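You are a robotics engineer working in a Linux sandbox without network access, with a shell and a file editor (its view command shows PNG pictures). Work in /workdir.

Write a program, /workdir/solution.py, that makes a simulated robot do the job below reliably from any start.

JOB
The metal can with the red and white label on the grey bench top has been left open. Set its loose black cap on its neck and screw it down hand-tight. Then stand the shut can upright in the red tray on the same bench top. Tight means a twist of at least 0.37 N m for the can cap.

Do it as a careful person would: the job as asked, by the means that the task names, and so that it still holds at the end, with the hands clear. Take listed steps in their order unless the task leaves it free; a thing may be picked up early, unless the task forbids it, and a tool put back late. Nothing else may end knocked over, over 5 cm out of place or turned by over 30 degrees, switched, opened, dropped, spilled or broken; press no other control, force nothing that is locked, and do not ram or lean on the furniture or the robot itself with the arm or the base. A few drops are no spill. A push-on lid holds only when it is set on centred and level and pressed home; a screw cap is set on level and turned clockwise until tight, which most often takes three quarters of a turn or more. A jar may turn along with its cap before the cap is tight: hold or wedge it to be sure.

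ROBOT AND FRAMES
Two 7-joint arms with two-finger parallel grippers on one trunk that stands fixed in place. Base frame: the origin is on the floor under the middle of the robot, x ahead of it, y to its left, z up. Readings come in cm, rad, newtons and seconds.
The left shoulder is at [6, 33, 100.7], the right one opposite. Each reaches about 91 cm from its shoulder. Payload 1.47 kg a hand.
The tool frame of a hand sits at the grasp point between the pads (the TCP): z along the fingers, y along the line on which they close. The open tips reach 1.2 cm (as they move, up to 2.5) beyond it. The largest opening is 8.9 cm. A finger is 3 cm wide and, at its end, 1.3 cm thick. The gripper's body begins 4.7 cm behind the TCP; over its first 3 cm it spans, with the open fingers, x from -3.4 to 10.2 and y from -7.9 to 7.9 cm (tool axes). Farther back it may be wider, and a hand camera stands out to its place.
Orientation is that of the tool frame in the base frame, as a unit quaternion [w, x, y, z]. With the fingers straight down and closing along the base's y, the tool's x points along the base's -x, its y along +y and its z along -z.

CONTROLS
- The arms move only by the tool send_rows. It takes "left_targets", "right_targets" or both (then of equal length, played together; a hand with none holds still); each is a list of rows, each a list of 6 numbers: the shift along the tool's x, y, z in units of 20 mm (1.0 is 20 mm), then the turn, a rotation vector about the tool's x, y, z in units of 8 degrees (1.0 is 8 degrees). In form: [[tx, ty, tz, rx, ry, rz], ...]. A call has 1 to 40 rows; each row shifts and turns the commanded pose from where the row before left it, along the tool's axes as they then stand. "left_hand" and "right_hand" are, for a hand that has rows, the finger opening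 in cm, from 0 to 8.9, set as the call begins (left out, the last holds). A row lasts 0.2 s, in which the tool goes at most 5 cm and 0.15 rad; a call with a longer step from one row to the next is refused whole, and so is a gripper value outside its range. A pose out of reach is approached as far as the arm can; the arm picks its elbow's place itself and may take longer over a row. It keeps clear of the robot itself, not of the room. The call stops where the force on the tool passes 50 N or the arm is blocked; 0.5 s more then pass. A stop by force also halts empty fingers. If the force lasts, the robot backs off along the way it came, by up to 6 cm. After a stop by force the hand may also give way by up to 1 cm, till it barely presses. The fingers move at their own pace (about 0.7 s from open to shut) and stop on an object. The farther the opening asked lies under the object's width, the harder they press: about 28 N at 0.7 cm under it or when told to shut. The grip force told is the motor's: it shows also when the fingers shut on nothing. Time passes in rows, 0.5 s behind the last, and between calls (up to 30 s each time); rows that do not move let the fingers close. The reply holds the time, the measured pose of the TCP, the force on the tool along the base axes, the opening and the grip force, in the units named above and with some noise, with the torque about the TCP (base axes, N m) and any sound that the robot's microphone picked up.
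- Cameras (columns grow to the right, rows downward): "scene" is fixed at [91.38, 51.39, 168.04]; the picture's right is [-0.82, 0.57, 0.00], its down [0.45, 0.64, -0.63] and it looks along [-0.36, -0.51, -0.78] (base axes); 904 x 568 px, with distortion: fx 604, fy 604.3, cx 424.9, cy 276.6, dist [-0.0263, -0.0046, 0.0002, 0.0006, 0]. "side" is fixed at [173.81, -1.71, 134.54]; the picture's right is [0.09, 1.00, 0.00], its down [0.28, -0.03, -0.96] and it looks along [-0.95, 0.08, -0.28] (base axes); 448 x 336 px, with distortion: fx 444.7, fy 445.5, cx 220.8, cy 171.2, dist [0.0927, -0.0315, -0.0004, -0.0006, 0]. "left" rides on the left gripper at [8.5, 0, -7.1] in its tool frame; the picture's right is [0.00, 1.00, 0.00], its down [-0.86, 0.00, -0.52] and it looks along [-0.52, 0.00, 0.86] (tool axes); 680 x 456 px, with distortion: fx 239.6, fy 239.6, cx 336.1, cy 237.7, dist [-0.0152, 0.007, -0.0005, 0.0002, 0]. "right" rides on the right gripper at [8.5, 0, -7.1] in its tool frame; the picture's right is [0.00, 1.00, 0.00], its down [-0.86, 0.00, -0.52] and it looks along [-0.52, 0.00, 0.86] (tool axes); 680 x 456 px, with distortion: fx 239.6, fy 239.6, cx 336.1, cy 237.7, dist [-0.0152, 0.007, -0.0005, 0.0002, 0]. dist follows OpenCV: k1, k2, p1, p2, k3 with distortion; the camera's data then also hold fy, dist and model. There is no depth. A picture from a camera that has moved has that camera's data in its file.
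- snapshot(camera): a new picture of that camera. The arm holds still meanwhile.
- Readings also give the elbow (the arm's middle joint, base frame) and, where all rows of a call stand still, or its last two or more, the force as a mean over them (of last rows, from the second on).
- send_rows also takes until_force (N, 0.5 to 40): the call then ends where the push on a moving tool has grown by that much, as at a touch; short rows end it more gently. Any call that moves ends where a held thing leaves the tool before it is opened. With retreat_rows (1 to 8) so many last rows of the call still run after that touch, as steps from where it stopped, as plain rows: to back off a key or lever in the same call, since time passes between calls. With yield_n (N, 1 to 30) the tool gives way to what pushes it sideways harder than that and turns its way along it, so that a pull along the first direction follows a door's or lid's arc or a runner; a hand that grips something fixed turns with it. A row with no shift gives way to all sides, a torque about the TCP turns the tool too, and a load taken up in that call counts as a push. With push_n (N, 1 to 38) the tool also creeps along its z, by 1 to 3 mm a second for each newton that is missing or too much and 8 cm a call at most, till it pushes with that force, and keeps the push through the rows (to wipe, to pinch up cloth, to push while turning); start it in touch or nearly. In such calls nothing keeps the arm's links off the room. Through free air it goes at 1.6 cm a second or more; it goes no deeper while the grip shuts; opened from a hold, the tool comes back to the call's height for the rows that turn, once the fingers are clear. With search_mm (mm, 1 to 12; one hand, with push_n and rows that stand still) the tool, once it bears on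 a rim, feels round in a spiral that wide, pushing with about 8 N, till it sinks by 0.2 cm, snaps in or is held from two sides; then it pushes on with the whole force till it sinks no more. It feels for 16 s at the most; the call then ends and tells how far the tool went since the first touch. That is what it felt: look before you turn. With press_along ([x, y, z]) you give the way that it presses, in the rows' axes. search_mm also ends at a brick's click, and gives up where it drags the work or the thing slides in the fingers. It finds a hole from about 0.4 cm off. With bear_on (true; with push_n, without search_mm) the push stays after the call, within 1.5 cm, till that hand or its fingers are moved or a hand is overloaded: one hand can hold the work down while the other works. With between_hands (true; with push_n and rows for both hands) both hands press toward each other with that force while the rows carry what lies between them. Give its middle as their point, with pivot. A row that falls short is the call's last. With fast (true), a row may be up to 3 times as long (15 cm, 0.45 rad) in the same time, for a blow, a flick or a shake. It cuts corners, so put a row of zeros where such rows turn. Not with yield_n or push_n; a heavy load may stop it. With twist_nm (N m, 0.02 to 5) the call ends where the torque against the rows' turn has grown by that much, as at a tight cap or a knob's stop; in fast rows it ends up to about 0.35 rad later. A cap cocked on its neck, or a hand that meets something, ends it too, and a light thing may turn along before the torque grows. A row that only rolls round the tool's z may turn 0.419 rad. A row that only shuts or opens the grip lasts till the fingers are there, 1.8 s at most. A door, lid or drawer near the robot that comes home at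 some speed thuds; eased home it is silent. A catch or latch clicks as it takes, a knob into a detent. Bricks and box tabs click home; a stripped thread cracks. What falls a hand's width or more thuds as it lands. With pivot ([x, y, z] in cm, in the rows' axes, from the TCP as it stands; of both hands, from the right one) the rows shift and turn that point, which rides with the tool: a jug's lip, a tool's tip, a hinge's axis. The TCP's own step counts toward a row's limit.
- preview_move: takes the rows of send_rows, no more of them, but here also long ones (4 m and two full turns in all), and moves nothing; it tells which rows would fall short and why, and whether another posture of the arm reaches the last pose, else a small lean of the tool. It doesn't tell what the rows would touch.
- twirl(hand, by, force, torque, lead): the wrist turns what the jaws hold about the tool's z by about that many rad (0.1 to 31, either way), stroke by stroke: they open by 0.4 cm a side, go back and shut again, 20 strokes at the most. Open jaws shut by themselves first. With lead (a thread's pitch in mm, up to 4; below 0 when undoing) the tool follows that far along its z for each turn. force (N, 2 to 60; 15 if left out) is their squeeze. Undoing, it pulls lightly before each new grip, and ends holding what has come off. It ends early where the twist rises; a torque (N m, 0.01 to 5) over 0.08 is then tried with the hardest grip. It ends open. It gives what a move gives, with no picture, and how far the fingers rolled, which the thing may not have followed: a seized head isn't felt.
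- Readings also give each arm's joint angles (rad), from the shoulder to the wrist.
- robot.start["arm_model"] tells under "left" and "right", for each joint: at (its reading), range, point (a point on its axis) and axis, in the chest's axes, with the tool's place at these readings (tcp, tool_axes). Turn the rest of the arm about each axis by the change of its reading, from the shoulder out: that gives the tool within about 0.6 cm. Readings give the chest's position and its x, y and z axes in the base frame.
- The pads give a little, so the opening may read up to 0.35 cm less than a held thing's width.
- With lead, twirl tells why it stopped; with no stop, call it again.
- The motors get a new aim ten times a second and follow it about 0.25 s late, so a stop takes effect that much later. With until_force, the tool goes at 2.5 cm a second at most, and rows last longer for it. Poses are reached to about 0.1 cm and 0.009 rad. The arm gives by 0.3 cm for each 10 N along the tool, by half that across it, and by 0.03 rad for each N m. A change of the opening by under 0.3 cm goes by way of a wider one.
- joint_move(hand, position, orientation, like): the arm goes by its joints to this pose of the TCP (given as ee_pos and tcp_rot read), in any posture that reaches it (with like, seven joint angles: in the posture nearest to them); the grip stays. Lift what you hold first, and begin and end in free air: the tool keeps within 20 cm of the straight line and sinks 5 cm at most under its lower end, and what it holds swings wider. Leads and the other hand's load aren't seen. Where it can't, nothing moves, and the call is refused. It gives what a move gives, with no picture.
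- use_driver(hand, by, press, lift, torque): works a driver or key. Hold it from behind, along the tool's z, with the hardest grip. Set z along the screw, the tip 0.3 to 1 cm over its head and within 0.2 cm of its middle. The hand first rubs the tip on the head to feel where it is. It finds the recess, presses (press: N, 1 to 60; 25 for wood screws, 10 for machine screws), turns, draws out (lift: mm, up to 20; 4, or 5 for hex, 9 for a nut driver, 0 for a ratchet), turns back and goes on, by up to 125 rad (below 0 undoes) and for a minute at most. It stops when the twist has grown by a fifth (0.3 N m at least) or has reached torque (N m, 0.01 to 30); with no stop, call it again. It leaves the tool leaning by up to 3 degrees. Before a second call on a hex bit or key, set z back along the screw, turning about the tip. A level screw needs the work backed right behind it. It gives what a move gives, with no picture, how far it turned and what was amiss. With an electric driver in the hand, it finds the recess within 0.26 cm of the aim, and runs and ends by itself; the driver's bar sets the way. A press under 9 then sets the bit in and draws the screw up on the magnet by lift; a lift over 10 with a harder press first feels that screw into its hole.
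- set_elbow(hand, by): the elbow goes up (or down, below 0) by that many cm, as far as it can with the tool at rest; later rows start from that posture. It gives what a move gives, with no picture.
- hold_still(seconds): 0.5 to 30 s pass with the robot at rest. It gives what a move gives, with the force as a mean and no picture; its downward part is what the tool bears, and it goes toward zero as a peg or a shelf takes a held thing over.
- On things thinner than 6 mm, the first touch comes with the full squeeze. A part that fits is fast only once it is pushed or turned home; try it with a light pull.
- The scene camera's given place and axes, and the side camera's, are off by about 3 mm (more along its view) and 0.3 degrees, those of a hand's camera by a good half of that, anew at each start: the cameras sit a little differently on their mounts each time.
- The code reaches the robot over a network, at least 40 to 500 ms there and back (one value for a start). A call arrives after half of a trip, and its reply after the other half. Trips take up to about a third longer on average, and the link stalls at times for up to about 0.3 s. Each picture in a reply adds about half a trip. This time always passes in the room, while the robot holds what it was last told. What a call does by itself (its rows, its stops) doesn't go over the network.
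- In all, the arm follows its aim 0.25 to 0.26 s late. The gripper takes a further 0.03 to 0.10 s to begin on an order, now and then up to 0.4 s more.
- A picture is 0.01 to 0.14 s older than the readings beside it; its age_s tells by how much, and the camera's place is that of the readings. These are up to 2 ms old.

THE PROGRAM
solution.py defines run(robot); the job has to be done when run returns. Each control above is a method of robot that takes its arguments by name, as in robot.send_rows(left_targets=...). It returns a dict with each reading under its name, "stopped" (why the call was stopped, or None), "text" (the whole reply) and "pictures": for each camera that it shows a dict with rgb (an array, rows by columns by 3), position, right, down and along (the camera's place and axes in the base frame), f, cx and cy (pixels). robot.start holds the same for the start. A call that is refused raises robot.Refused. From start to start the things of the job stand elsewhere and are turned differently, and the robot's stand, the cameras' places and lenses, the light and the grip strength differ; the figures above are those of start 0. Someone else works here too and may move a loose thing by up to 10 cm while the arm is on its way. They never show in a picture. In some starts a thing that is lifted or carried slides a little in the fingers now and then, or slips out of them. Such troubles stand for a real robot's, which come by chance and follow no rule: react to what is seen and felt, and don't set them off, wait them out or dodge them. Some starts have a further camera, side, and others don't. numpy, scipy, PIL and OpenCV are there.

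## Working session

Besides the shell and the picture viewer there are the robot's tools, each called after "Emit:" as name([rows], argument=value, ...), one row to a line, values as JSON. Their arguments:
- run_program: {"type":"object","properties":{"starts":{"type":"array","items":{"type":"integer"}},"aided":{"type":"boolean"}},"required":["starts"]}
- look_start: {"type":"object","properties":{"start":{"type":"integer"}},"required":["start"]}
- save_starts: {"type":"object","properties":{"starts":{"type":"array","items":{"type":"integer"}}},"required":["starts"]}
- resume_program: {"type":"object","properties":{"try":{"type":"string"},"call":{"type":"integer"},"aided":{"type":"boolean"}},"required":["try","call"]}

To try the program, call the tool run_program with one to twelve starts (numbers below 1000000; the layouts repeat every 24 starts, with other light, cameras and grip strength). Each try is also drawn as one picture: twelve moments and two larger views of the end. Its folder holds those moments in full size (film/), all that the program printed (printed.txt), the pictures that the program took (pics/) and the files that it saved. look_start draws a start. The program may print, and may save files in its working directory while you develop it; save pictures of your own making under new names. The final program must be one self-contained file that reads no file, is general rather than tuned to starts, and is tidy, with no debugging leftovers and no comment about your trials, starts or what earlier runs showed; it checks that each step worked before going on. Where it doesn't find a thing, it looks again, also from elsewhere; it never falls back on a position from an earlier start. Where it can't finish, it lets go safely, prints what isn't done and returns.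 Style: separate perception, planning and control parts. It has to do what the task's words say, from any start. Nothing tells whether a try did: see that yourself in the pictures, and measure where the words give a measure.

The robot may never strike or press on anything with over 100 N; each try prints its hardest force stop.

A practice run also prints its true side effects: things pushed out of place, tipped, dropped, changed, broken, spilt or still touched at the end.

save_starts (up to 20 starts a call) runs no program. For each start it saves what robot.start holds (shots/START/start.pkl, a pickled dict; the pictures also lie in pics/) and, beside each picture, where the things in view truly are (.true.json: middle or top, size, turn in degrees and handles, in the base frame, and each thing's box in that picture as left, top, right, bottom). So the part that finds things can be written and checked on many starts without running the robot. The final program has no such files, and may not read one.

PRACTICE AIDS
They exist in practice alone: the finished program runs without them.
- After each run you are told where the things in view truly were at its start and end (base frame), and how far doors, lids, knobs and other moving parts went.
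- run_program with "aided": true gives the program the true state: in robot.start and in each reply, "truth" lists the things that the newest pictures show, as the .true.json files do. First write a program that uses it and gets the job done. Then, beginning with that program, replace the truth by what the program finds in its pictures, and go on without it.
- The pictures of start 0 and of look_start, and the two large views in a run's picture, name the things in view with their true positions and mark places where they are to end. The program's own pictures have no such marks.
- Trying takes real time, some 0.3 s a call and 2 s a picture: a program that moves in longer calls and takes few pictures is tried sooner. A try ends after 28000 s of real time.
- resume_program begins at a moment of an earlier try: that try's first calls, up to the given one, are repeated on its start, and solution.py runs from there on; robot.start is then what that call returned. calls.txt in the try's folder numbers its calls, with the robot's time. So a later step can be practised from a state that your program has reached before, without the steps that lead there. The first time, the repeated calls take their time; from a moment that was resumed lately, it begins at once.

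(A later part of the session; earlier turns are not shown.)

View /workdir/pics/z.png

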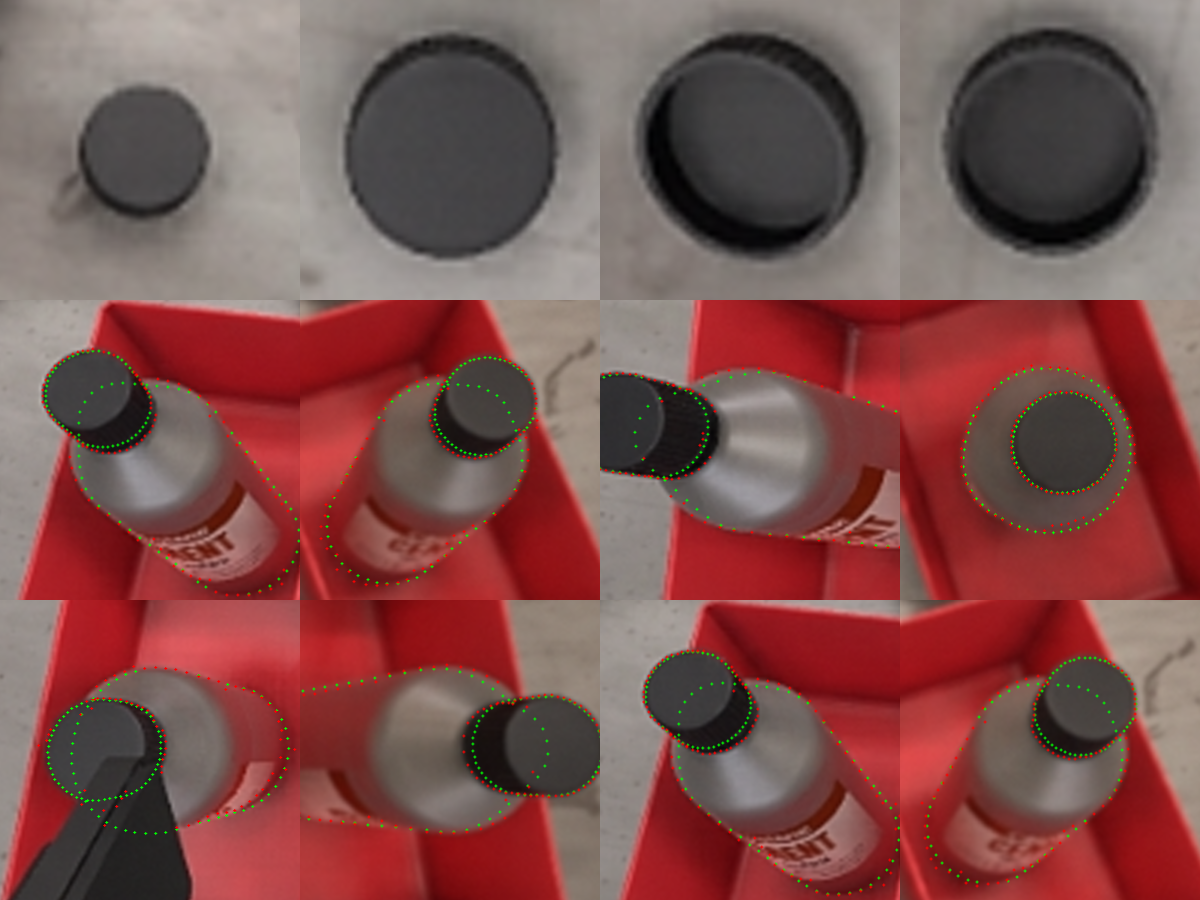

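```bash
cd /workdir/dev; ls; wc -l p*.py; cat p0_head.py p1_see.py
```

```text
base.py
brief.sh
build.sh
debug.py
dl.py
exp1.py
exp2.py
exp3.py
exp4.py
exp5.py
exp6.py
exp7.py
exp8.py
exp9.py
fing.py
load.py
p0_head.py
p1_see.py
p2_find.py
p2_find.v1
p3_plan.py
p3_plan.v1
p4_control.py
prof.py
reach.py
sheet.py
t1.py
t_cal.py
t_find.py
t_find2.py
t_k.py
t_plan.py
t_v.py
   52 p0_head.py
  127 p1_see.py
  273 p2_find.py
  267 p3_plan.py
  377 p4_control.py
   33 prof.py
 1129 total
"""Screw the loose cap onto the can, then stand the can in the red tray.

The left hand holds the can on the bench, where the right hand can reach its neck from straight
above; the right hand sets the cap on and screws it tight; the left hand then carries the can to
the tray. The scene is surveyed anew between the steps, and the next step follows from what is seen.

Lengths are in cm, in the base frame; angles are in degrees.
"""
from dataclasses import dataclass, replace

import cv2
import numpy as np
from scipy import ndimage
from scipy.optimize import least_squares
from scipy.spatial.transform import Rotation

# ----------------------------------------------------------------------------- things and robot

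CAN_RADIUS, CAN_HEIGHT = 4.0, 16.8
SHOULDER_HEIGHT, COLLAR_HEIGHT = 11.6, 15.0
COLLAR_RADIUS, NECK_RADIUS, MOUTH_RADIUS = 2.15, 1.83, 1.6
CAP_RADIUS, CAP_HEIGHT = 2.1, 1.6
CAP_PROFILE = [(2.06, 0.0), (2.06, 1.4), (1.9, CAP_HEIGHT)]   # radius and height of its edges
SHUT_HEIGHT = 17.2
TRAY_HALF, TRAY_FOOT_HALF, TRAY_HEIGHT = (12.0, 8.0), (11.3, 7.3), 8.5

USUAL_BENCH_HEIGHT = 80.0                     # first guess; the height is then measured
BENCH_AREA = ((42.0, 104.0), (-62.0, 72.0))   # x and y ranges searched for things

OPEN, HALF_OPEN = 8.9, 6.2          # finger openings
TIP_REACH, PAD_HALF_WIDTH = 2.35, 1.5   # of a finger that is shut on the cap or the neck
CLEARANCE = 1.3                     # kept under a thing that is carried
TIGHT_TORQUE, AIMED_TORQUE = 0.37, 0.6  # N m

UP = np.array([0.0, 0.0, 1.0])


def unit(heading):
    """The level unit vector with this heading."""
    angle = np.radians(heading)
    return np.stack([np.cos(angle), np.sin(angle), 0.0 * angle], -1)


def heading_of(vector):
    return np.degrees(np.arctan2(vector[1], vector[0]))


def apart(a, b):
    """Distance between two places, seen from above."""
    return float(np.hypot(a[0] - b[0], a[1] - b[1]))


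# ----------------------------------------------------------------------------------- perception

class View:
    """A picture with the place and the lens of its camera."""

    def __init__(self, picture, position=None, axes=None):
        self.rgb = np.ascontiguousarray(picture["rgb"])
        self.position = np.asarray(picture["position"] if position is None else position, float)
        self.axes = np.array([picture[k] for k in ("right", "down", "along")] if axes is None else axes)
        self.focal = np.array([picture["f"], picture.get("fy", picture["f"])], float)
        self.centre = np.array([picture["cx"], picture["cy"]], float)
        self.distortion = np.asarray(picture.get("dist", np.zeros(5)), float)
        colour = self.rgb.astype(np.float32)
        self.grey = cv2.GaussianBlur(colour.mean(2), (0, 0), 0.6)
        self.shade = np.log(self.grey + 25.0)
        red = colour[..., 0]
        self.redness = cv2.GaussianBlur((red - colour[..., 1:].max(2)) / (red + 10.0), (0, 0), 0.8)

    def project(self, points):
        local = (np.asarray(points, float) - self.position) @ self.axes.T
        depth = np.maximum(local[..., 2], 1e-3)
        x, y = np.clip(local[..., 0] / depth, -2, 2), np.clip(local[..., 1] / depth, -2, 2)
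        k1, k2, p1, p2, k3 = self.distortion
        r2 = x * x + y * y
        near = np.minimum(r2, 3.2)
        gain = 1 + near * (k1 + near * (k2 + near * k3))
        u = x * gain + 2 * p1 * x * y + p2 * (r2 + 2 * x * x)
        v = y * gain + 2 * p2 * x * y + p1 * (r2 + 2 * y * y)
        return np.stack([u, v], -1) * self.focal + self.centre

    def shows(self, pixels, margin=2):
        height, width = self.grey.shape
        return ((pixels >= margin) & (pixels <= [width - 1 - margin, height - 1 - margin])).all(-1)

    @staticmethod
    def sample(image, pixels):
        pixels = pixels.astype(np.float32)
        return cv2.remap(image, pixels[..., 0], pixels[..., 1], cv2.INTER_LINEAR,
                         borderMode=cv2.BORDER_REPLICATE)


@dataclass
class Outline:
    """Points on an edge of a model, with directions along it and out of the thing."""
    points: np.ndarray
    along: np.ndarray
    outward: np.ndarray
    contrast: int = 1        # 1: brighter outside, -1: darker outside, 0: either
    image: str = "shade"
    least_step: float = 0.02  # change per pixel that counts as an edge


def find_edge_points(view, outline, reach):
    """For each outline point: the nearby edge's pixel, the normal there, and if there is one."""
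    pixels = view.project(outline.points)
    tangent = view.project(outline.points + 0.02 * outline.along) - pixels
    normal = np.stack([tangent[:, 1], -tangent[:, 0]], -1)
    normal /= np.linalg.norm(normal, axis=1, keepdims=True) + 1e-9
    outward = view.project(outline.points + 0.02 * outline.outward) - pixels
    normal *= np.where((outward * normal).sum(1) < 0, -1, 1)[:, None]
    offsets = np.arange(-reach - 1, reach + 1.01, 0.5)
    lines = pixels[:, None] + offsets[:, None] * normal[:, None]
    profile = view.sample(getattr(view, outline.image), lines)
    slope = (profile[:, 2:] - profile[:, :-2])
    slope = slope * outline.contrast if outline.contrast else np.abs(slope)
    offsets = offsets[2:-2]
    before, here, after = slope[:, :-2], slope[:, 1:-1], slope[:, 2:]
    peaks = np.where((here >= before) & (here > after), here, 0.0)
    best = (peaks * (1 - 0.5 * (offsets / reach) ** 2)).argmax(1)
    row = np.arange(len(pixels))
    a, b, c = before[row, best], here[row, best], after[row, best]
    shift = offsets[best] + 0.25 * np.clip((c - a) / np.maximum(2 * b - a - c, 1e-6), -1, 1)
    found = (peaks[row, best] > outline.least_step) & view.shows(pixels)
    return pixels + shift[:, None] * normal, normal, found


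def fit_outlines(views, model, guess, spread, reaches=(5, 3, 2, 2), tolerance=1.0):
    """Fits the parameters of model(parameters, view) -> outlines to the edges in the views.

    spread tells how far each parameter may be from its guess. Returns the parameters and, for
    each view and outline, the share of the outline that lies on an edge.
    """
    guess = np.asarray(guess, float)
    parameters = guess.copy()

    def misses(values, edges):
        return [[((view.project(outline.points) - pixels) * normal).sum(1)
                 for outline, (pixels, normal, _) in zip(model(values, view), found)]
                for view, found in zip(views, edges)]

    for reach in reaches:
        edges = [[find_edge_points(view, outline, reach) for outline in model(parameters, view)]
                 for view in views]
        valid = np.concatenate([found for row in edges for _, _, found in row])

        def flat(values):
            return np.concatenate([miss for row in misses(values, edges) for miss in row])[valid]

        miss = flat(parameters)
        jacobian = np.stack([(flat(parameters + step) - miss) / 0.01
                             for step in 0.01 * np.eye(len(guess))], -1)
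        prior = np.diag(1.0 / np.asarray(spread, float) ** 2)
        change = np.zeros(len(guess))
        for scale in np.geomspace(reach, 0.25 * reach, 6):
            weighted = jacobian.T / (1 + ((miss + jacobian @ change) / scale) ** 2) ** 2
            change = -np.linalg.solve(weighted @ jacobian + prior,
                                      weighted @ miss + prior @ (parameters - guess))
        parameters = parameters + change
    support = []
    for view, view_misses, view_edges in zip(views, misses(parameters, edges), edges):
        distance = np.linalg.norm(model(parameters, view)[0].points.mean(0) - view.position)
        slack = max(tolerance, 0.12 * view.focal[0] / distance)
        support.append([np.mean(found & (np.abs(miss) < slack))
                        for miss, (_, _, found) in zip(view_misses, view_edges)])
    return parameters, np.array(support)


def segment(a, b, outward, count=12, **looks):
    a, b = np.asarray(a, float), np.asarray(b, float)
    along = np.tile((b - a) / np.linalg.norm(b - a), (count, 1))
    return Outline(np.linspace(a, b, count), along, np.tile(outward, (count, 1)), **looks)


def arc(centre, radius, headings, **looks):
    return Outline(centre + radius * unit(headings), unit(headings + 90), unit(headings), **looks)
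```

```bash
cd /workdir/dev; cat p2_find.py
```

```text
def ring(centre, radius, height):
    return centre + radius * unit(np.arange(0, 360, 10.0)) + height * UP


def silhouette(view, corners, count=60, **looks):
    """The outline of the convex body that these points span."""
    pixels = view.project(corners)
    order = cv2.convexHull(pixels.astype(np.float32), returnPoints=False).ravel()
    order = np.append(order, order[0])
    way = np.append(0, np.cumsum(np.linalg.norm(np.diff(pixels[order], axis=0), axis=1)))
    stops = (np.arange(count) + 0.5) / count * way[-1]
    points = np.stack([np.interp(stops, way, corners[order, i]) for i in range(3)], -1)
    side = np.clip(np.searchsorted(way, stops), 1, len(order) - 1)
    along = corners[order[side]] - corners[order[side - 1]]
    along /= np.linalg.norm(along, axis=1, keepdims=True) + 1e-9
    return Outline(points, along, points - corners.mean(0), **looks)


def fit_body(views, outlines_at, guess, spread, reaches=(3, 2, 2)):
    """Fits a body's place; outlines_at(place, view) gives its outlines. Returns place, support."""
    place = np.asarray(guess, float)
    for reach in reaches:
        drawn = {view: outlines_at(place, view) for view in views}

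        def shifted(values, view):
            return [replace(o, points=o.points + (values - place)) for o in drawn[view]]

        place, support = fit_outlines(views, shifted, place, spread, (reach,))
    return place, support


def camera_mount(picture, hand_position, hand_rotation):
    """A hand camera's place and axes in the tool frame, set right by where it sees the open fingers."""
    finger_edges = [((0.99, 4.5, 1.11), (-1.21, 4.5, 1.11), (0, 0, 1)),
                    ((-1.53, 4.5, 0.64), (-1.55, 4.5, -1.86), (-1, 0, 0)),
                    ((1.39, 5.28, 0.94), (1.39, 5.28, -0.26), (0, 1, 0)),
                    ((1.39, 4.85, 1.15), (1.39, 5.2, 1.15), (0, 0, 1)),
                    ((1.39, 5.37, -0.86), (1.39, 5.38, -2.56), (0, 1, 0))]
    view = View(picture)
    view.position = (view.position - hand_position) @ hand_rotation
    view.axes = view.axes @ hand_rotation

    def fingers(offset, _):
        return [segment(a * side - offset, b * side - offset, outward * side, least_step=0.05)
                for side in np.array([[1, 1, 1], [1, -1, 1]]) for a, b, outward in finger_edges]

    offset, support = fit_outlines([view], fingers, np.zeros(3), [0.3] * 3, (12, 6, 3, 3))
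    return view.position + offset * (support.mean() > 0.7), view.axes


class Map:
    """A level grid onto which pictures are drawn as if seen from straight above."""

    def __init__(self, step, near=None, radius=15.0):
        area = BENCH_AREA if near is None else [(c - radius, c + radius) for c in near[:2]]
        self.step = step
        self.x, self.y = np.meshgrid(*[np.arange(*span, step) for span in area], indexing="ij")

    def draw(self, view, image, height):
        """The image as it falls on the plane at that height, and where the view covers it."""
        pixels = view.project(np.stack([self.x, self.y, np.full_like(self.x, height)], -1))
        return view.sample(image, pixels), view.shows(pixels)

    def kernel_axes(self, radius):
        cells = int(radius / self.step) + 1
        return np.mgrid[-cells:cells + 1, -cells:cells + 1] * self.step

    def peaks(self, score, count, height):
        tops = np.flatnonzero((score == ndimage.maximum_filter(score, int(2 / self.step) + 1))
                              & (score > 0))
        tops = tops[np.argsort(-score.flat[tops])[:count]]
        return [np.array([self.x.flat[i], self.y.flat[i], height]) for i in tops]


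def dark_discs(view, radius, height, near, count=6):
    """Likely middles of a level disc of that radius and height that is darker than its border."""
    grid = Map(0.12, near)
    shade, covered = grid.draw(view, view.shade, height)
    slope_x, slope_y = np.gradient(shade, grid.step)
    weight = covered / (np.hypot(slope_x, slope_y) + 0.3).astype(np.float32)
    x, y = grid.kernel_axes(radius + 0.5)
    distance = np.hypot(x, y) + 1e-9
    border = np.exp(-((distance - radius + 0.05) / 0.1) ** 2)
    border /= border.sum() * distance
    match = cv2.filter2D(slope_x * weight, -1, border * x) + cv2.filter2D(slope_y * weight, -1, border * y)
    return grid.peaks(match, count, height)


def cap_outlines(foot, view):
    return [silhouette(view, np.vstack([ring(foot, *r) for r in CAP_PROFILE]), least_step=0.06)]


def can_body_outline(foot, view):
    rings = [(CAN_RADIUS, 0.6), (CAN_RADIUS, SHOULDER_HEIGHT), (NECK_RADIUS, COLLAR_HEIGHT)]
    return silhouette(view, np.vstack([ring(foot, *r) for r in rings]), contrast=0, least_step=0.015)


def open_can_outlines(foot, view):
    top, all_round = foot + CAN_HEIGHT * UP, np.arange(0, 360, 6.0)
    return [arc(top, MOUTH_RADIUS, all_round, least_step=0.03),
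            arc(top, NECK_RADIUS + 0.04, all_round, contrast=-1),
            can_body_outline(foot, view)]


def shut_can_outlines(foot, view):
    return cap_outlines(foot + (SHUT_HEIGHT - CAP_HEIGHT) * UP, view) + [can_body_outline(foot, view)]


def darkness(view, centre, radius):
    """How bright a level disc is, relative to the picture as a whole."""
    points = np.array([ring(centre, share * radius, 0) for share in (0.2, 0.5, 0.75)])
    return float(np.median(view.sample(view.grey, view.project(points))) / np.median(view.grey))


@dataclass
class Looks:
    """How a thing is recognised: by a dark disc near its top, then by its outlines."""
    disc_radius: float
    disc_height: float
    outlines: object
    least_support: float


LOOSE_CAP = Looks(CAP_RADIUS, 1.0, cap_outlines, 0.65)
OPEN_CAN = Looks(MOUTH_RADIUS, CAN_HEIGHT, open_can_outlines, 0.5)
SHUT_CAN = Looks(CAP_RADIUS, SHUT_HEIGHT - 0.6, shut_can_outlines, 0.55)


def hidden_by_can(view, can, place):
    corners = np.vstack([ring(can, CAN_RADIUS, 0), ring(can, CAN_RADIUS, SHOULDER_HEIGHT),
                         ring(can, CAP_RADIUS, SHUT_HEIGHT)])
    hull = cv2.convexHull(view.project(corners).astype(np.float32))
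    return cv2.pointPolygonTest(hull, tuple(view.project(place)), False) > 0


def find_thing(views, looks, floor, near=None, not_behind=None):
    """The middle of the thing's foot, which stands at the height floor, or None."""
    finds = []
    for view in views:
        for disc in dark_discs(view, looks.disc_radius, floor + looks.disc_height, near):
            reach = max(3, round(0.5 * view.focal[0] / np.linalg.norm(disc - view.position)))
            foot, support = fit_body([view], looks.outlines, disc - looks.disc_height * UP,
                                     [1, 1, 0.01], (reach, 3, 2))
            disc = foot + looks.disc_height * UP
            if (support.mean() > looks.least_support and darkness(view, disc, looks.disc_radius) < 0.8
                    and not (not_behind is not None and hidden_by_can(view, not_behind, disc))):
                finds.append((foot, support.mean(), view))

    def backing(find):
        return find[1] + sum(max([support for foot, support, seen_in in finds
                                  if seen_in is view and apart(foot, find[0]) < 1.5], default=0.0)
                             for view in views)

    return max(finds, key=backing)[0] if finds else None


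def refine_can_from_side(view, guess):
    """The can's place as seen from beside it, or None if it isn't near the guess."""
    def outlines(foot, _):
        neck = np.vstack([ring(foot, NECK_RADIUS, h) for h in (COLLAR_HEIGHT + 0.2, CAN_HEIGHT)])
        return [can_body_outline(foot, view), silhouette(view, neck, 30, contrast=0)]

    foot, support = fit_body([view], outlines, guess, [0.3, 0.3, 0.01], (8, 5, 3, 2))
    return foot if support.mean() > 0.45 else None


def find_held_cap(view, expected, heading):
    """The foot of a cap between upright fingers whose camera stands toward heading, or None."""
    spread, slides = np.arange(-48, 49, 4.0), np.array([unit(heading), UP])

    def outlines(slide, _):
        foot = expected + slide @ slides
        return [arc(foot + height * UP, radius, side + spread, least_step=0.04)
                for (radius, height), side in ((CAP_PROFILE[0], heading), (CAP_PROFILE[-1], heading + 180))]

    slide, support = fit_outlines([view], outlines, [0, 0], [0.5, 0.5], (14, 8, 4, 2))
    return expected + slide @ slides if support.min() > 0.6 else None


@dataclass
class Tray:
    centre: np.ndarray   # the middle of its foot
    heading: float       # of its long side

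    def corners(self):
        along, across = unit(self.heading), unit(self.heading + 90)
        corners = []
        for (length, width), height in ((TRAY_FOOT_HALF, 0.0), (TRAY_HALF, TRAY_HEIGHT)):
            corners += [self.centre + i * (length - a) * along + j * (width - b) * across + height * UP
                        for i in (-1, 1) for j in (-1, 1) for a, b in ((0, 0.7), (0.7, 0))]
        return np.array(corners)


def red_patch(views, bench):
    """The place and heading at which a tray would cover the most red, or None."""
    grid = Map(0.5)
    red = seen = 0.0
    for view in views:
        redness, covered = grid.draw(view, view.redness, bench + TRAY_HEIGHT)
        red, seen = red + covered * np.clip((redness - 0.3) / 0.25, 0, 1), seen + covered
    red = (red / np.maximum(seen, 1)).astype(np.float32)
    x, y = grid.kernel_axes(18)
    best, tray = 0.3, None
    for heading in range(0, 180, 5):
        c, s, _ = unit(heading)
        beyond = np.maximum(np.abs(c * x + s * y) - TRAY_HALF[0], np.abs(c * y - s * x) - TRAY_HALF[1])
        inside, around = beyond < 0, (beyond >= 0) & (beyond < 2)
        score = cv2.filter2D(red, -1, inside / inside.sum() - 0.3 * around / around.sum(),
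                             borderType=cv2.BORDER_CONSTANT)
        if score.max() > best:
            best, tray = score.max(), Tray(grid.peaks(score, 1, bench)[0], heading)
    return tray


def find_tray(views, bench, last_seen=None, height_spread=0.05):
    def outlines(values, view):
        corners = Tray(values[:3], values[3]).corners()
        return [silhouette(view, corners, 100, contrast=-1, image="redness", least_step=0.08)]

    fits = [fit_outlines(views, outlines, [*guess.centre, guess.heading], [2, 2, height_spread, 10],
                         (20, 12, 6, 4), tolerance=2.0)
            for guess in (red_patch(views, bench), last_seen) if guess is not None]
    values, support = max(fits, key=lambda fit: fit[1].sum(), default=(None, np.zeros(1)))
    return Tray(values[:3], values[3]) if support.max() > 0.35 else None


def find_front_edge(views, bench):
    """The x of the bench's near edge: the one line across that all views put in the same place."""
    grid = Map(0.25)
    votes = 0.0
    for view in views:
        colour, covered = grid.draw(view, np.log(view.rgb + np.float32(25)), bench)
        colour = cv2.GaussianBlur(colour, (0, 0), 1.0)
        colour = np.dstack([colour.mean(2), 3 * (colour[..., 1] - colour[..., 0])])
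        step = np.gradient(colour, axis=0) * (covered & (np.abs(grid.y) < 45))[..., None]
        count = (step[..., 0] != 0).sum(1)
        strength = np.linalg.norm(np.clip(step, -0.02, 0.02).sum(1), axis=1) / np.maximum(count, 120)
        votes = votes + np.log(ndimage.maximum_filter1d(strength, 5) + 0.002)
    return float(grid.x[ndimage.gaussian_filter1d(votes, 1.5).argmax(), 0])


def find_bench_height(views):
    """The bench's height, from two views of the tray and of the open can, or None."""
    tray = find_tray(views, USUAL_BENCH_HEIGHT, height_spread=5.0)
    can = tray and find_thing(views, OPEN_CAN, tray.centre[2])
    if can is None:
        return None
    foot, support = fit_body(views, open_can_outlines, can, [1, 1, 1], (8, 5, 3, 2))
    return foot[2] if np.sort(support.mean(1))[-2] > OPEN_CAN.least_support else None


@dataclass
class Scene:
    """What is on the bench. Places are those of the things' feet."""
    bench: float
    edge: float
    tray: Tray
    can: np.ndarray
    cap: np.ndarray = None   # None once it is on the can


def read_scene(views, bench, edge):
    """What the views show, or None if the tray, the can or its cap is missing."""
    tray = find_tray(views, bench)
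    if tray is None:
        return None
    can = find_thing(views, OPEN_CAN, bench)
    cap = None if can is None else find_thing(views, LOOSE_CAP, bench, not_behind=can)
    if cap is None:
        can = find_thing(views, SHUT_CAN, bench)
    return None if can is None else Scene(bench, edge, tray, can, cap)
```

```bash
cd /workdir/dev; cat p3_plan.py
```

```text
# ------------------------------------------------------------------------------------- planning

def hand_rotation(heading, lean):
    """Fingers down (lean 0) to level (lean 90) toward heading, the camera on the outer side."""
    return Rotation.from_euler("ZYZ", [heading, 180 - lean, 180], degrees=True).as_matrix()


@dataclass
class Pose:
    position: np.ndarray
    heading: float
    lean: float = 0.0

    def shifted(self, back=0.0, up=0.0):
        fingers = hand_rotation(self.heading, self.lean)[:, 2]
        return replace(self, position=self.position - back * fingers + up * UP)


class Reach:
    """How far one arm can stretch, from the lengths of its links."""

    def __init__(self, start, side):
        model = start["arm_model"][side]
        points, tcp = np.array(model["point"]), np.array(model["tcp"])
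        fingers = np.array(model["tool_axes"])[2]
        self.shoulder = points[0] @ np.array(start["chest axes"]) + start["chest position"]
        self.length = np.linalg.norm(points[3] - points[1]) + np.linalg.norm(points[5] - points[3])
        self.hand_length = (tcp - points[5]) @ fingers
        self.wrist_offset = np.linalg.norm(np.cross(tcp - points[5], fingers))

    def heading_to(self, place):
        return heading_of(place - self.shoulder)

    def spare(self, position, fingers=-UP):
        """The stretch that is left with the TCP there and the fingers in that direction."""
        back = self.shoulder - position + self.hand_length * fingers
        across = np.linalg.norm(np.cross(back, fingers)) - self.wrist_offset
        return self.length - np.hypot(back @ fingers, across)


@dataclass
class Block:
    """An obstacle that rises from the bench; its plan is a rectangle, grown by a radius."""
    centre: np.ndarray
    height: float
    radius: float = 0.0
    half: tuple = (0.0, 0.0)
    heading: float = 0.0

    def distance(self, points):
        offset = points - self.centre
        plan = np.abs(offset @ np.array([unit(self.heading), unit(self.heading + 90)]).T) - self.half
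        beside = np.linalg.norm(np.maximum(plan, 0), axis=-1) + np.minimum(plan.max(-1), 0)
        return np.maximum(beside - self.radius, offset[..., 2] - self.height)


def can_blocks(can):
    return [Block(can, 13.0, CAN_RADIUS), Block(can, 14.5, 3.1), Block(can, SHUT_HEIGHT, COLLAR_RADIUS)]


def cap_blocks(cap):
    return [] if cap is None else [Block(cap, CAP_HEIGHT, CAP_RADIUS)]


def tray_blocks(tray):
    return [Block(tray.centre, TRAY_HEIGHT, half=TRAY_HALF, heading=tray.heading)]


def holding_hand_blocks(can, heading):
    return [Block(can - back * unit(heading), height, half=half, heading=heading)
            for back, height, half in ((0.0, 9.0, (1.6, 5.6)), (5.5, 10.0, (3.0, 7.9)),
                                       (17.0, 18.0, (12.5, 5.3)))]


def hand_points(opening):
    """Points that fill the gripper, in the tool frame."""
    inner, knuckle = opening / 2, min(7.9, opening / 2 + 4.1)
    boxes = [((-1.6, 1.6), (inner, inner + 1.3), (-3.0, 1.5)),   # finger
             ((-1.6, 1.6), (inner, knuckle), (-8.0, -3.0)),      # its linkage
             ((-3.7, 3.7), (0.0, 5.3), (-15.0, -4.7)),           # body
             ((-6.5, -3.7), (0.0, 2.2), (-12.5, -7.7)),          # box on the body
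             ((3.7, 10.2), (0.0, 2.3), (-12.0, -4.7)),           # camera
             ((-4.5, 4.5), (0.0, 5.0), (-28.0, -15.0))]          # wrist
    half = np.vstack([np.stack(np.meshgrid(*[np.linspace(a, b, int((b - a) / 2.5) + 2) for a, b in box]),
                               -1).reshape(-1, 3) for box in boxes])
    return np.vstack([half, half * [1, -1, 1]])


HAND_POINTS = {opening: hand_points(opening) for opening in (OPEN, HALF_OPEN)}


def gap(points, blocks):
    return min((float(block.distance(points).min()) for block in blocks), default=np.inf)


def hand_gap(positions, rotation, opening, blocks):
    return gap(np.array(positions)[:, None] + HAND_POINTS[opening] @ rotation.T, blocks)


@dataclass
class Grasp:
    side: str
    heading: float
    lean: float
    offset: np.ndarray   # from the thing's foot to the TCP
    room: float = 0.0    # between the hand and what stands nearby

    @property
    def rotation(self):
        return hand_rotation(self.heading, self.lean)

    def position(self, foot, back=0.0):
        return foot + self.offset - back * self.rotation[:, 2]

    def pose(self, foot, back=0.0, up=0.0):
        return Pose(self.position(foot, back) + up * UP, self.heading, self.lean)


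def pinch(side, heading, lean, lowest):
    """A grasp from above in which the fingers' lowest corners come down to that height."""
    sine, cosine = np.sin(np.radians(lean)), np.cos(np.radians(lean))
    height = lowest + TIP_REACH * cosine + PAD_HALF_WIDTH * sine
    return Grasp(side, heading, lean, height * UP - 0.9 * sine * unit(heading))


class Planner:
    """Chooses grasps, places and ways."""

    LEAST_ROOM, AMPLE_ROOM, LEAST_SPARE = 1.2, 3.5, 1.0
    HOLD_HEIGHT, HOLD_LEAN, HOLD_APPROACH = 7.0, 83.0, 10.0
    CAP_CARRY_HEIGHT, CAP_HOVER_HEIGHT = 22.3, 20.5   # of the TCP over the bench

    def __init__(self, start):
        self.reach = {side: Reach(start, side) for side in ("left", "right")}

    def neck_grasp(self, sides, can, goal, lift):
        """The most upright grasp of the can's top with which a hand can lift it and take it to goal."""
        for least_spare in (2.0, 0.3):
            for lean in range(25, 76, 5):
                for side in sides:
                    reach = self.reach[side]
                    farther = max(can, goal, key=lambda place: apart(place, reach.shoulder))
                    grasp = pinch(side, reach.heading_to(farther), lean, COLLAR_HEIGHT + 0.1)
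                    if min(reach.spare(grasp.position(place) + lift * UP, grasp.rotation[:, 2])
                           for place in (can, goal)) > least_spare:
                        return grasp
        return None

    def hold_grasp(self, scene, can, cap):
        """The left hand's grasp of the can's body from the side, or None."""
        blocks = tray_blocks(scene.tray) + cap_blocks(cap)
        reach, grasps = self.reach["left"], []
        for heading in range(-45, 1, 5):
            grasp = Grasp("left", heading, self.HOLD_LEAN, self.HOLD_HEIGHT * UP)
            way = [grasp.position(can, share * self.HOLD_APPROACH) for share in (0.0, 0.5, 1.0)]
            wrist = grasp.position(can, reach.hand_length)
            if reach.spare(way[0], grasp.rotation[:, 2]) > self.LEAST_SPARE and wrist[0] < scene.edge - 8:
                grasp.room = min(hand_gap(way, grasp.rotation, OPEN, blocks), self.AMPLE_ROOM)
                grasps.append(grasp)
        best = max(grasps, key=lambda g: g.room - 0.02 * abs(g.heading + 25), default=None)
        return best if best and best.room > self.LEAST_ROOM else None

    def overhead(self, place):
        """The nearest to straight above a place that the upright right hand gets, higher than the can."""
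        reach, position = self.reach["right"], place + self.CAP_CARRY_HEIGHT * UP
        while reach.spare(position) < self.LEAST_SPARE:
            position = position - 0.25 * unit(reach.heading_to(place))
        return position

    def upright_cap_grasp(self, cap, blocks):
        """The right hand's grasp of the cap from straight above, or None."""
        reach, grasps = self.reach["right"], []
        if reach.spare(cap + 6 * UP) < self.LEAST_SPARE:
            return None
        for turn in range(-135, 136, 15):
            grasp = pinch("right", reach.heading_to(cap) + turn, 0, 0.1)
            way = np.linspace(grasp.position(cap), self.overhead(cap), 3)
            grasp.room = min(hand_gap(way, grasp.rotation, HALF_OPEN, blocks), self.AMPLE_ROOM)
            grasps.append((grasp.room - 0.003 * abs(turn), grasp))
        best = max(grasps, key=lambda scored: scored[0])[1]
        return best if best.room > self.LEAST_ROOM else None

    def shifting_cap_grasp(self, scene, goal):
        """A grasp, leaning if need be, with which a hand can take the cap to goal, or None."""
        blocks, grasps = tray_blocks(scene.tray) + can_blocks(scene.can), []
        for side, reach in self.reach.items():
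            for lean in (0, 15, 25, 35, 45):
                for turn in range(-135, 136, 15) if lean == 0 else range(-60, 61, 15):
                    grasp = pinch(side, reach.heading_to(scene.cap) + turn, lean, 0.15)
                    way = [*np.linspace(grasp.position(scene.cap), grasp.position(goal), 4),
                           grasp.position(scene.cap, 6), grasp.position(goal, 6)]
                    if min(reach.spare(p + 2 * UP, grasp.rotation[:, 2]) for p in way) > self.LEAST_SPARE:
                        grasp.room = min(hand_gap(way, grasp.rotation, HALF_OPEN, blocks), self.AMPLE_ROOM)
                        grasps.append((grasp.room - 0.003 * abs(turn) - 0.03 * lean, grasp))
        best = max(grasps, key=lambda scored: scored[0], default=(0, None))[1]
        return best if best and best.room > 0.7 * self.LEAST_ROOM else None

    def work_room(self, scene, can, cap):
        """The least room that the hands have if the can is shut at this place; None if it can't be."""
        if self.reach["right"].spare(can + self.CAP_HOVER_HEIGHT * UP) < self.LEAST_SPARE:
            return None
        if cap is not None and apart(can, cap) < 10:
            return None
        hold = self.hold_grasp(scene, can, cap)
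        if hold is None or cap is None:
            return hold and hold.room
        blocks = tray_blocks(scene.tray) + can_blocks(can) + holding_hand_blocks(can, hold.heading)
        pick = self.upright_cap_grasp(cap, blocks)
        return pick and min(pick.room, hold.room)

    def work_place(self, scene, cap):
        """The best place for shutting the can with the cap lying there, or None."""
        best, best_score = None, -np.inf
        for depth in np.arange(CAN_RADIUS + 1, CAN_RADIUS + 8):
            for y in np.arange(-30.0, 10.0):
                place = np.array([scene.edge + depth, y, scene.bench])
                spare = self.reach["right"].spare(place + self.CAP_HOVER_HEIGHT * UP)
                score = 0.6 * min(depth, 8.0) + 0.5 * min(spare, 2.0) - 0.04 * apart(place, scene.can)
                if (score + self.AMPLE_ROOM < best_score or spare < self.LEAST_SPARE + 0.4
                        or gap(place, tray_blocks(scene.tray)) < CAN_RADIUS + 3):
                    continue
                room = self.work_room(scene, place, cap)
                if room and room > self.LEAST_ROOM + 0.5 and score + room > best_score:
                    best, best_score = place, score + room
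        return best

    def parking_places(self, scene, work_place):
        """Places for the cap beside the work place, the nearest to the cap first."""
        places = [np.array([scene.edge + depth, work_place[1] - aside, scene.bench])
                  for depth in (6.0, 8.0, 10.0) for aside in (16.0, 19.0, 22.0)]
        places = [place for place in places if self.reach["right"].spare(place + 6 * UP) > 2.0
                  and self.work_room(scene, work_place, place)]
        return sorted(places, key=lambda place: apart(place, scene.cap) - 1.5 * place[0])

    def free_place_for_can(self, scene):
        """A place near the can that leaves room round the cap, or None."""
        places = [scene.can + distance * unit(heading)
                  for distance in (4, 8, 12) for heading in range(0, 360, 20)]
        places = [place for place in places
                  if scene.edge + CAN_RADIUS + 2 < place[0] < max(scene.can[0], scene.edge + 20)
                  and gap(place, tray_blocks(scene.tray)) > CAN_RADIUS + 2]
        return max(places, key=lambda place: min(apart(place, scene.cap), 18.0)
                   - 0.1 * apart(place, scene.can), default=None)

    @staticmethod
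    def carry_height(scene, goal):
        """How high the can has to be lifted to go straight to goal."""
        way = np.linspace(scene.can, goal, 30)
        heights = [block.height for block in tray_blocks(scene.tray) + cap_blocks(scene.cap)
                   if gap(way, [block]) < min(CAN_RADIUS + 1.0, gap(scene.can, [block]) - 0.3)]
        return max(heights, default=0.0) + CLEARANCE

    @staticmethod
    def beside_tray(scene):
        """The last place on the way to the tray at which the can is still clear of it."""
        place = scene.can
        for step in np.linspace(scene.can, scene.tray.centre, 80):
            if gap(step, tray_blocks(scene.tray)) < CAN_RADIUS + 2.5:
                break
            place = step
        return place


def in_tray(tray, can):
    return tray_blocks(tray)[0].distance(can * [1, 1, 0]) < -(CAN_RADIUS - 1.0)
```

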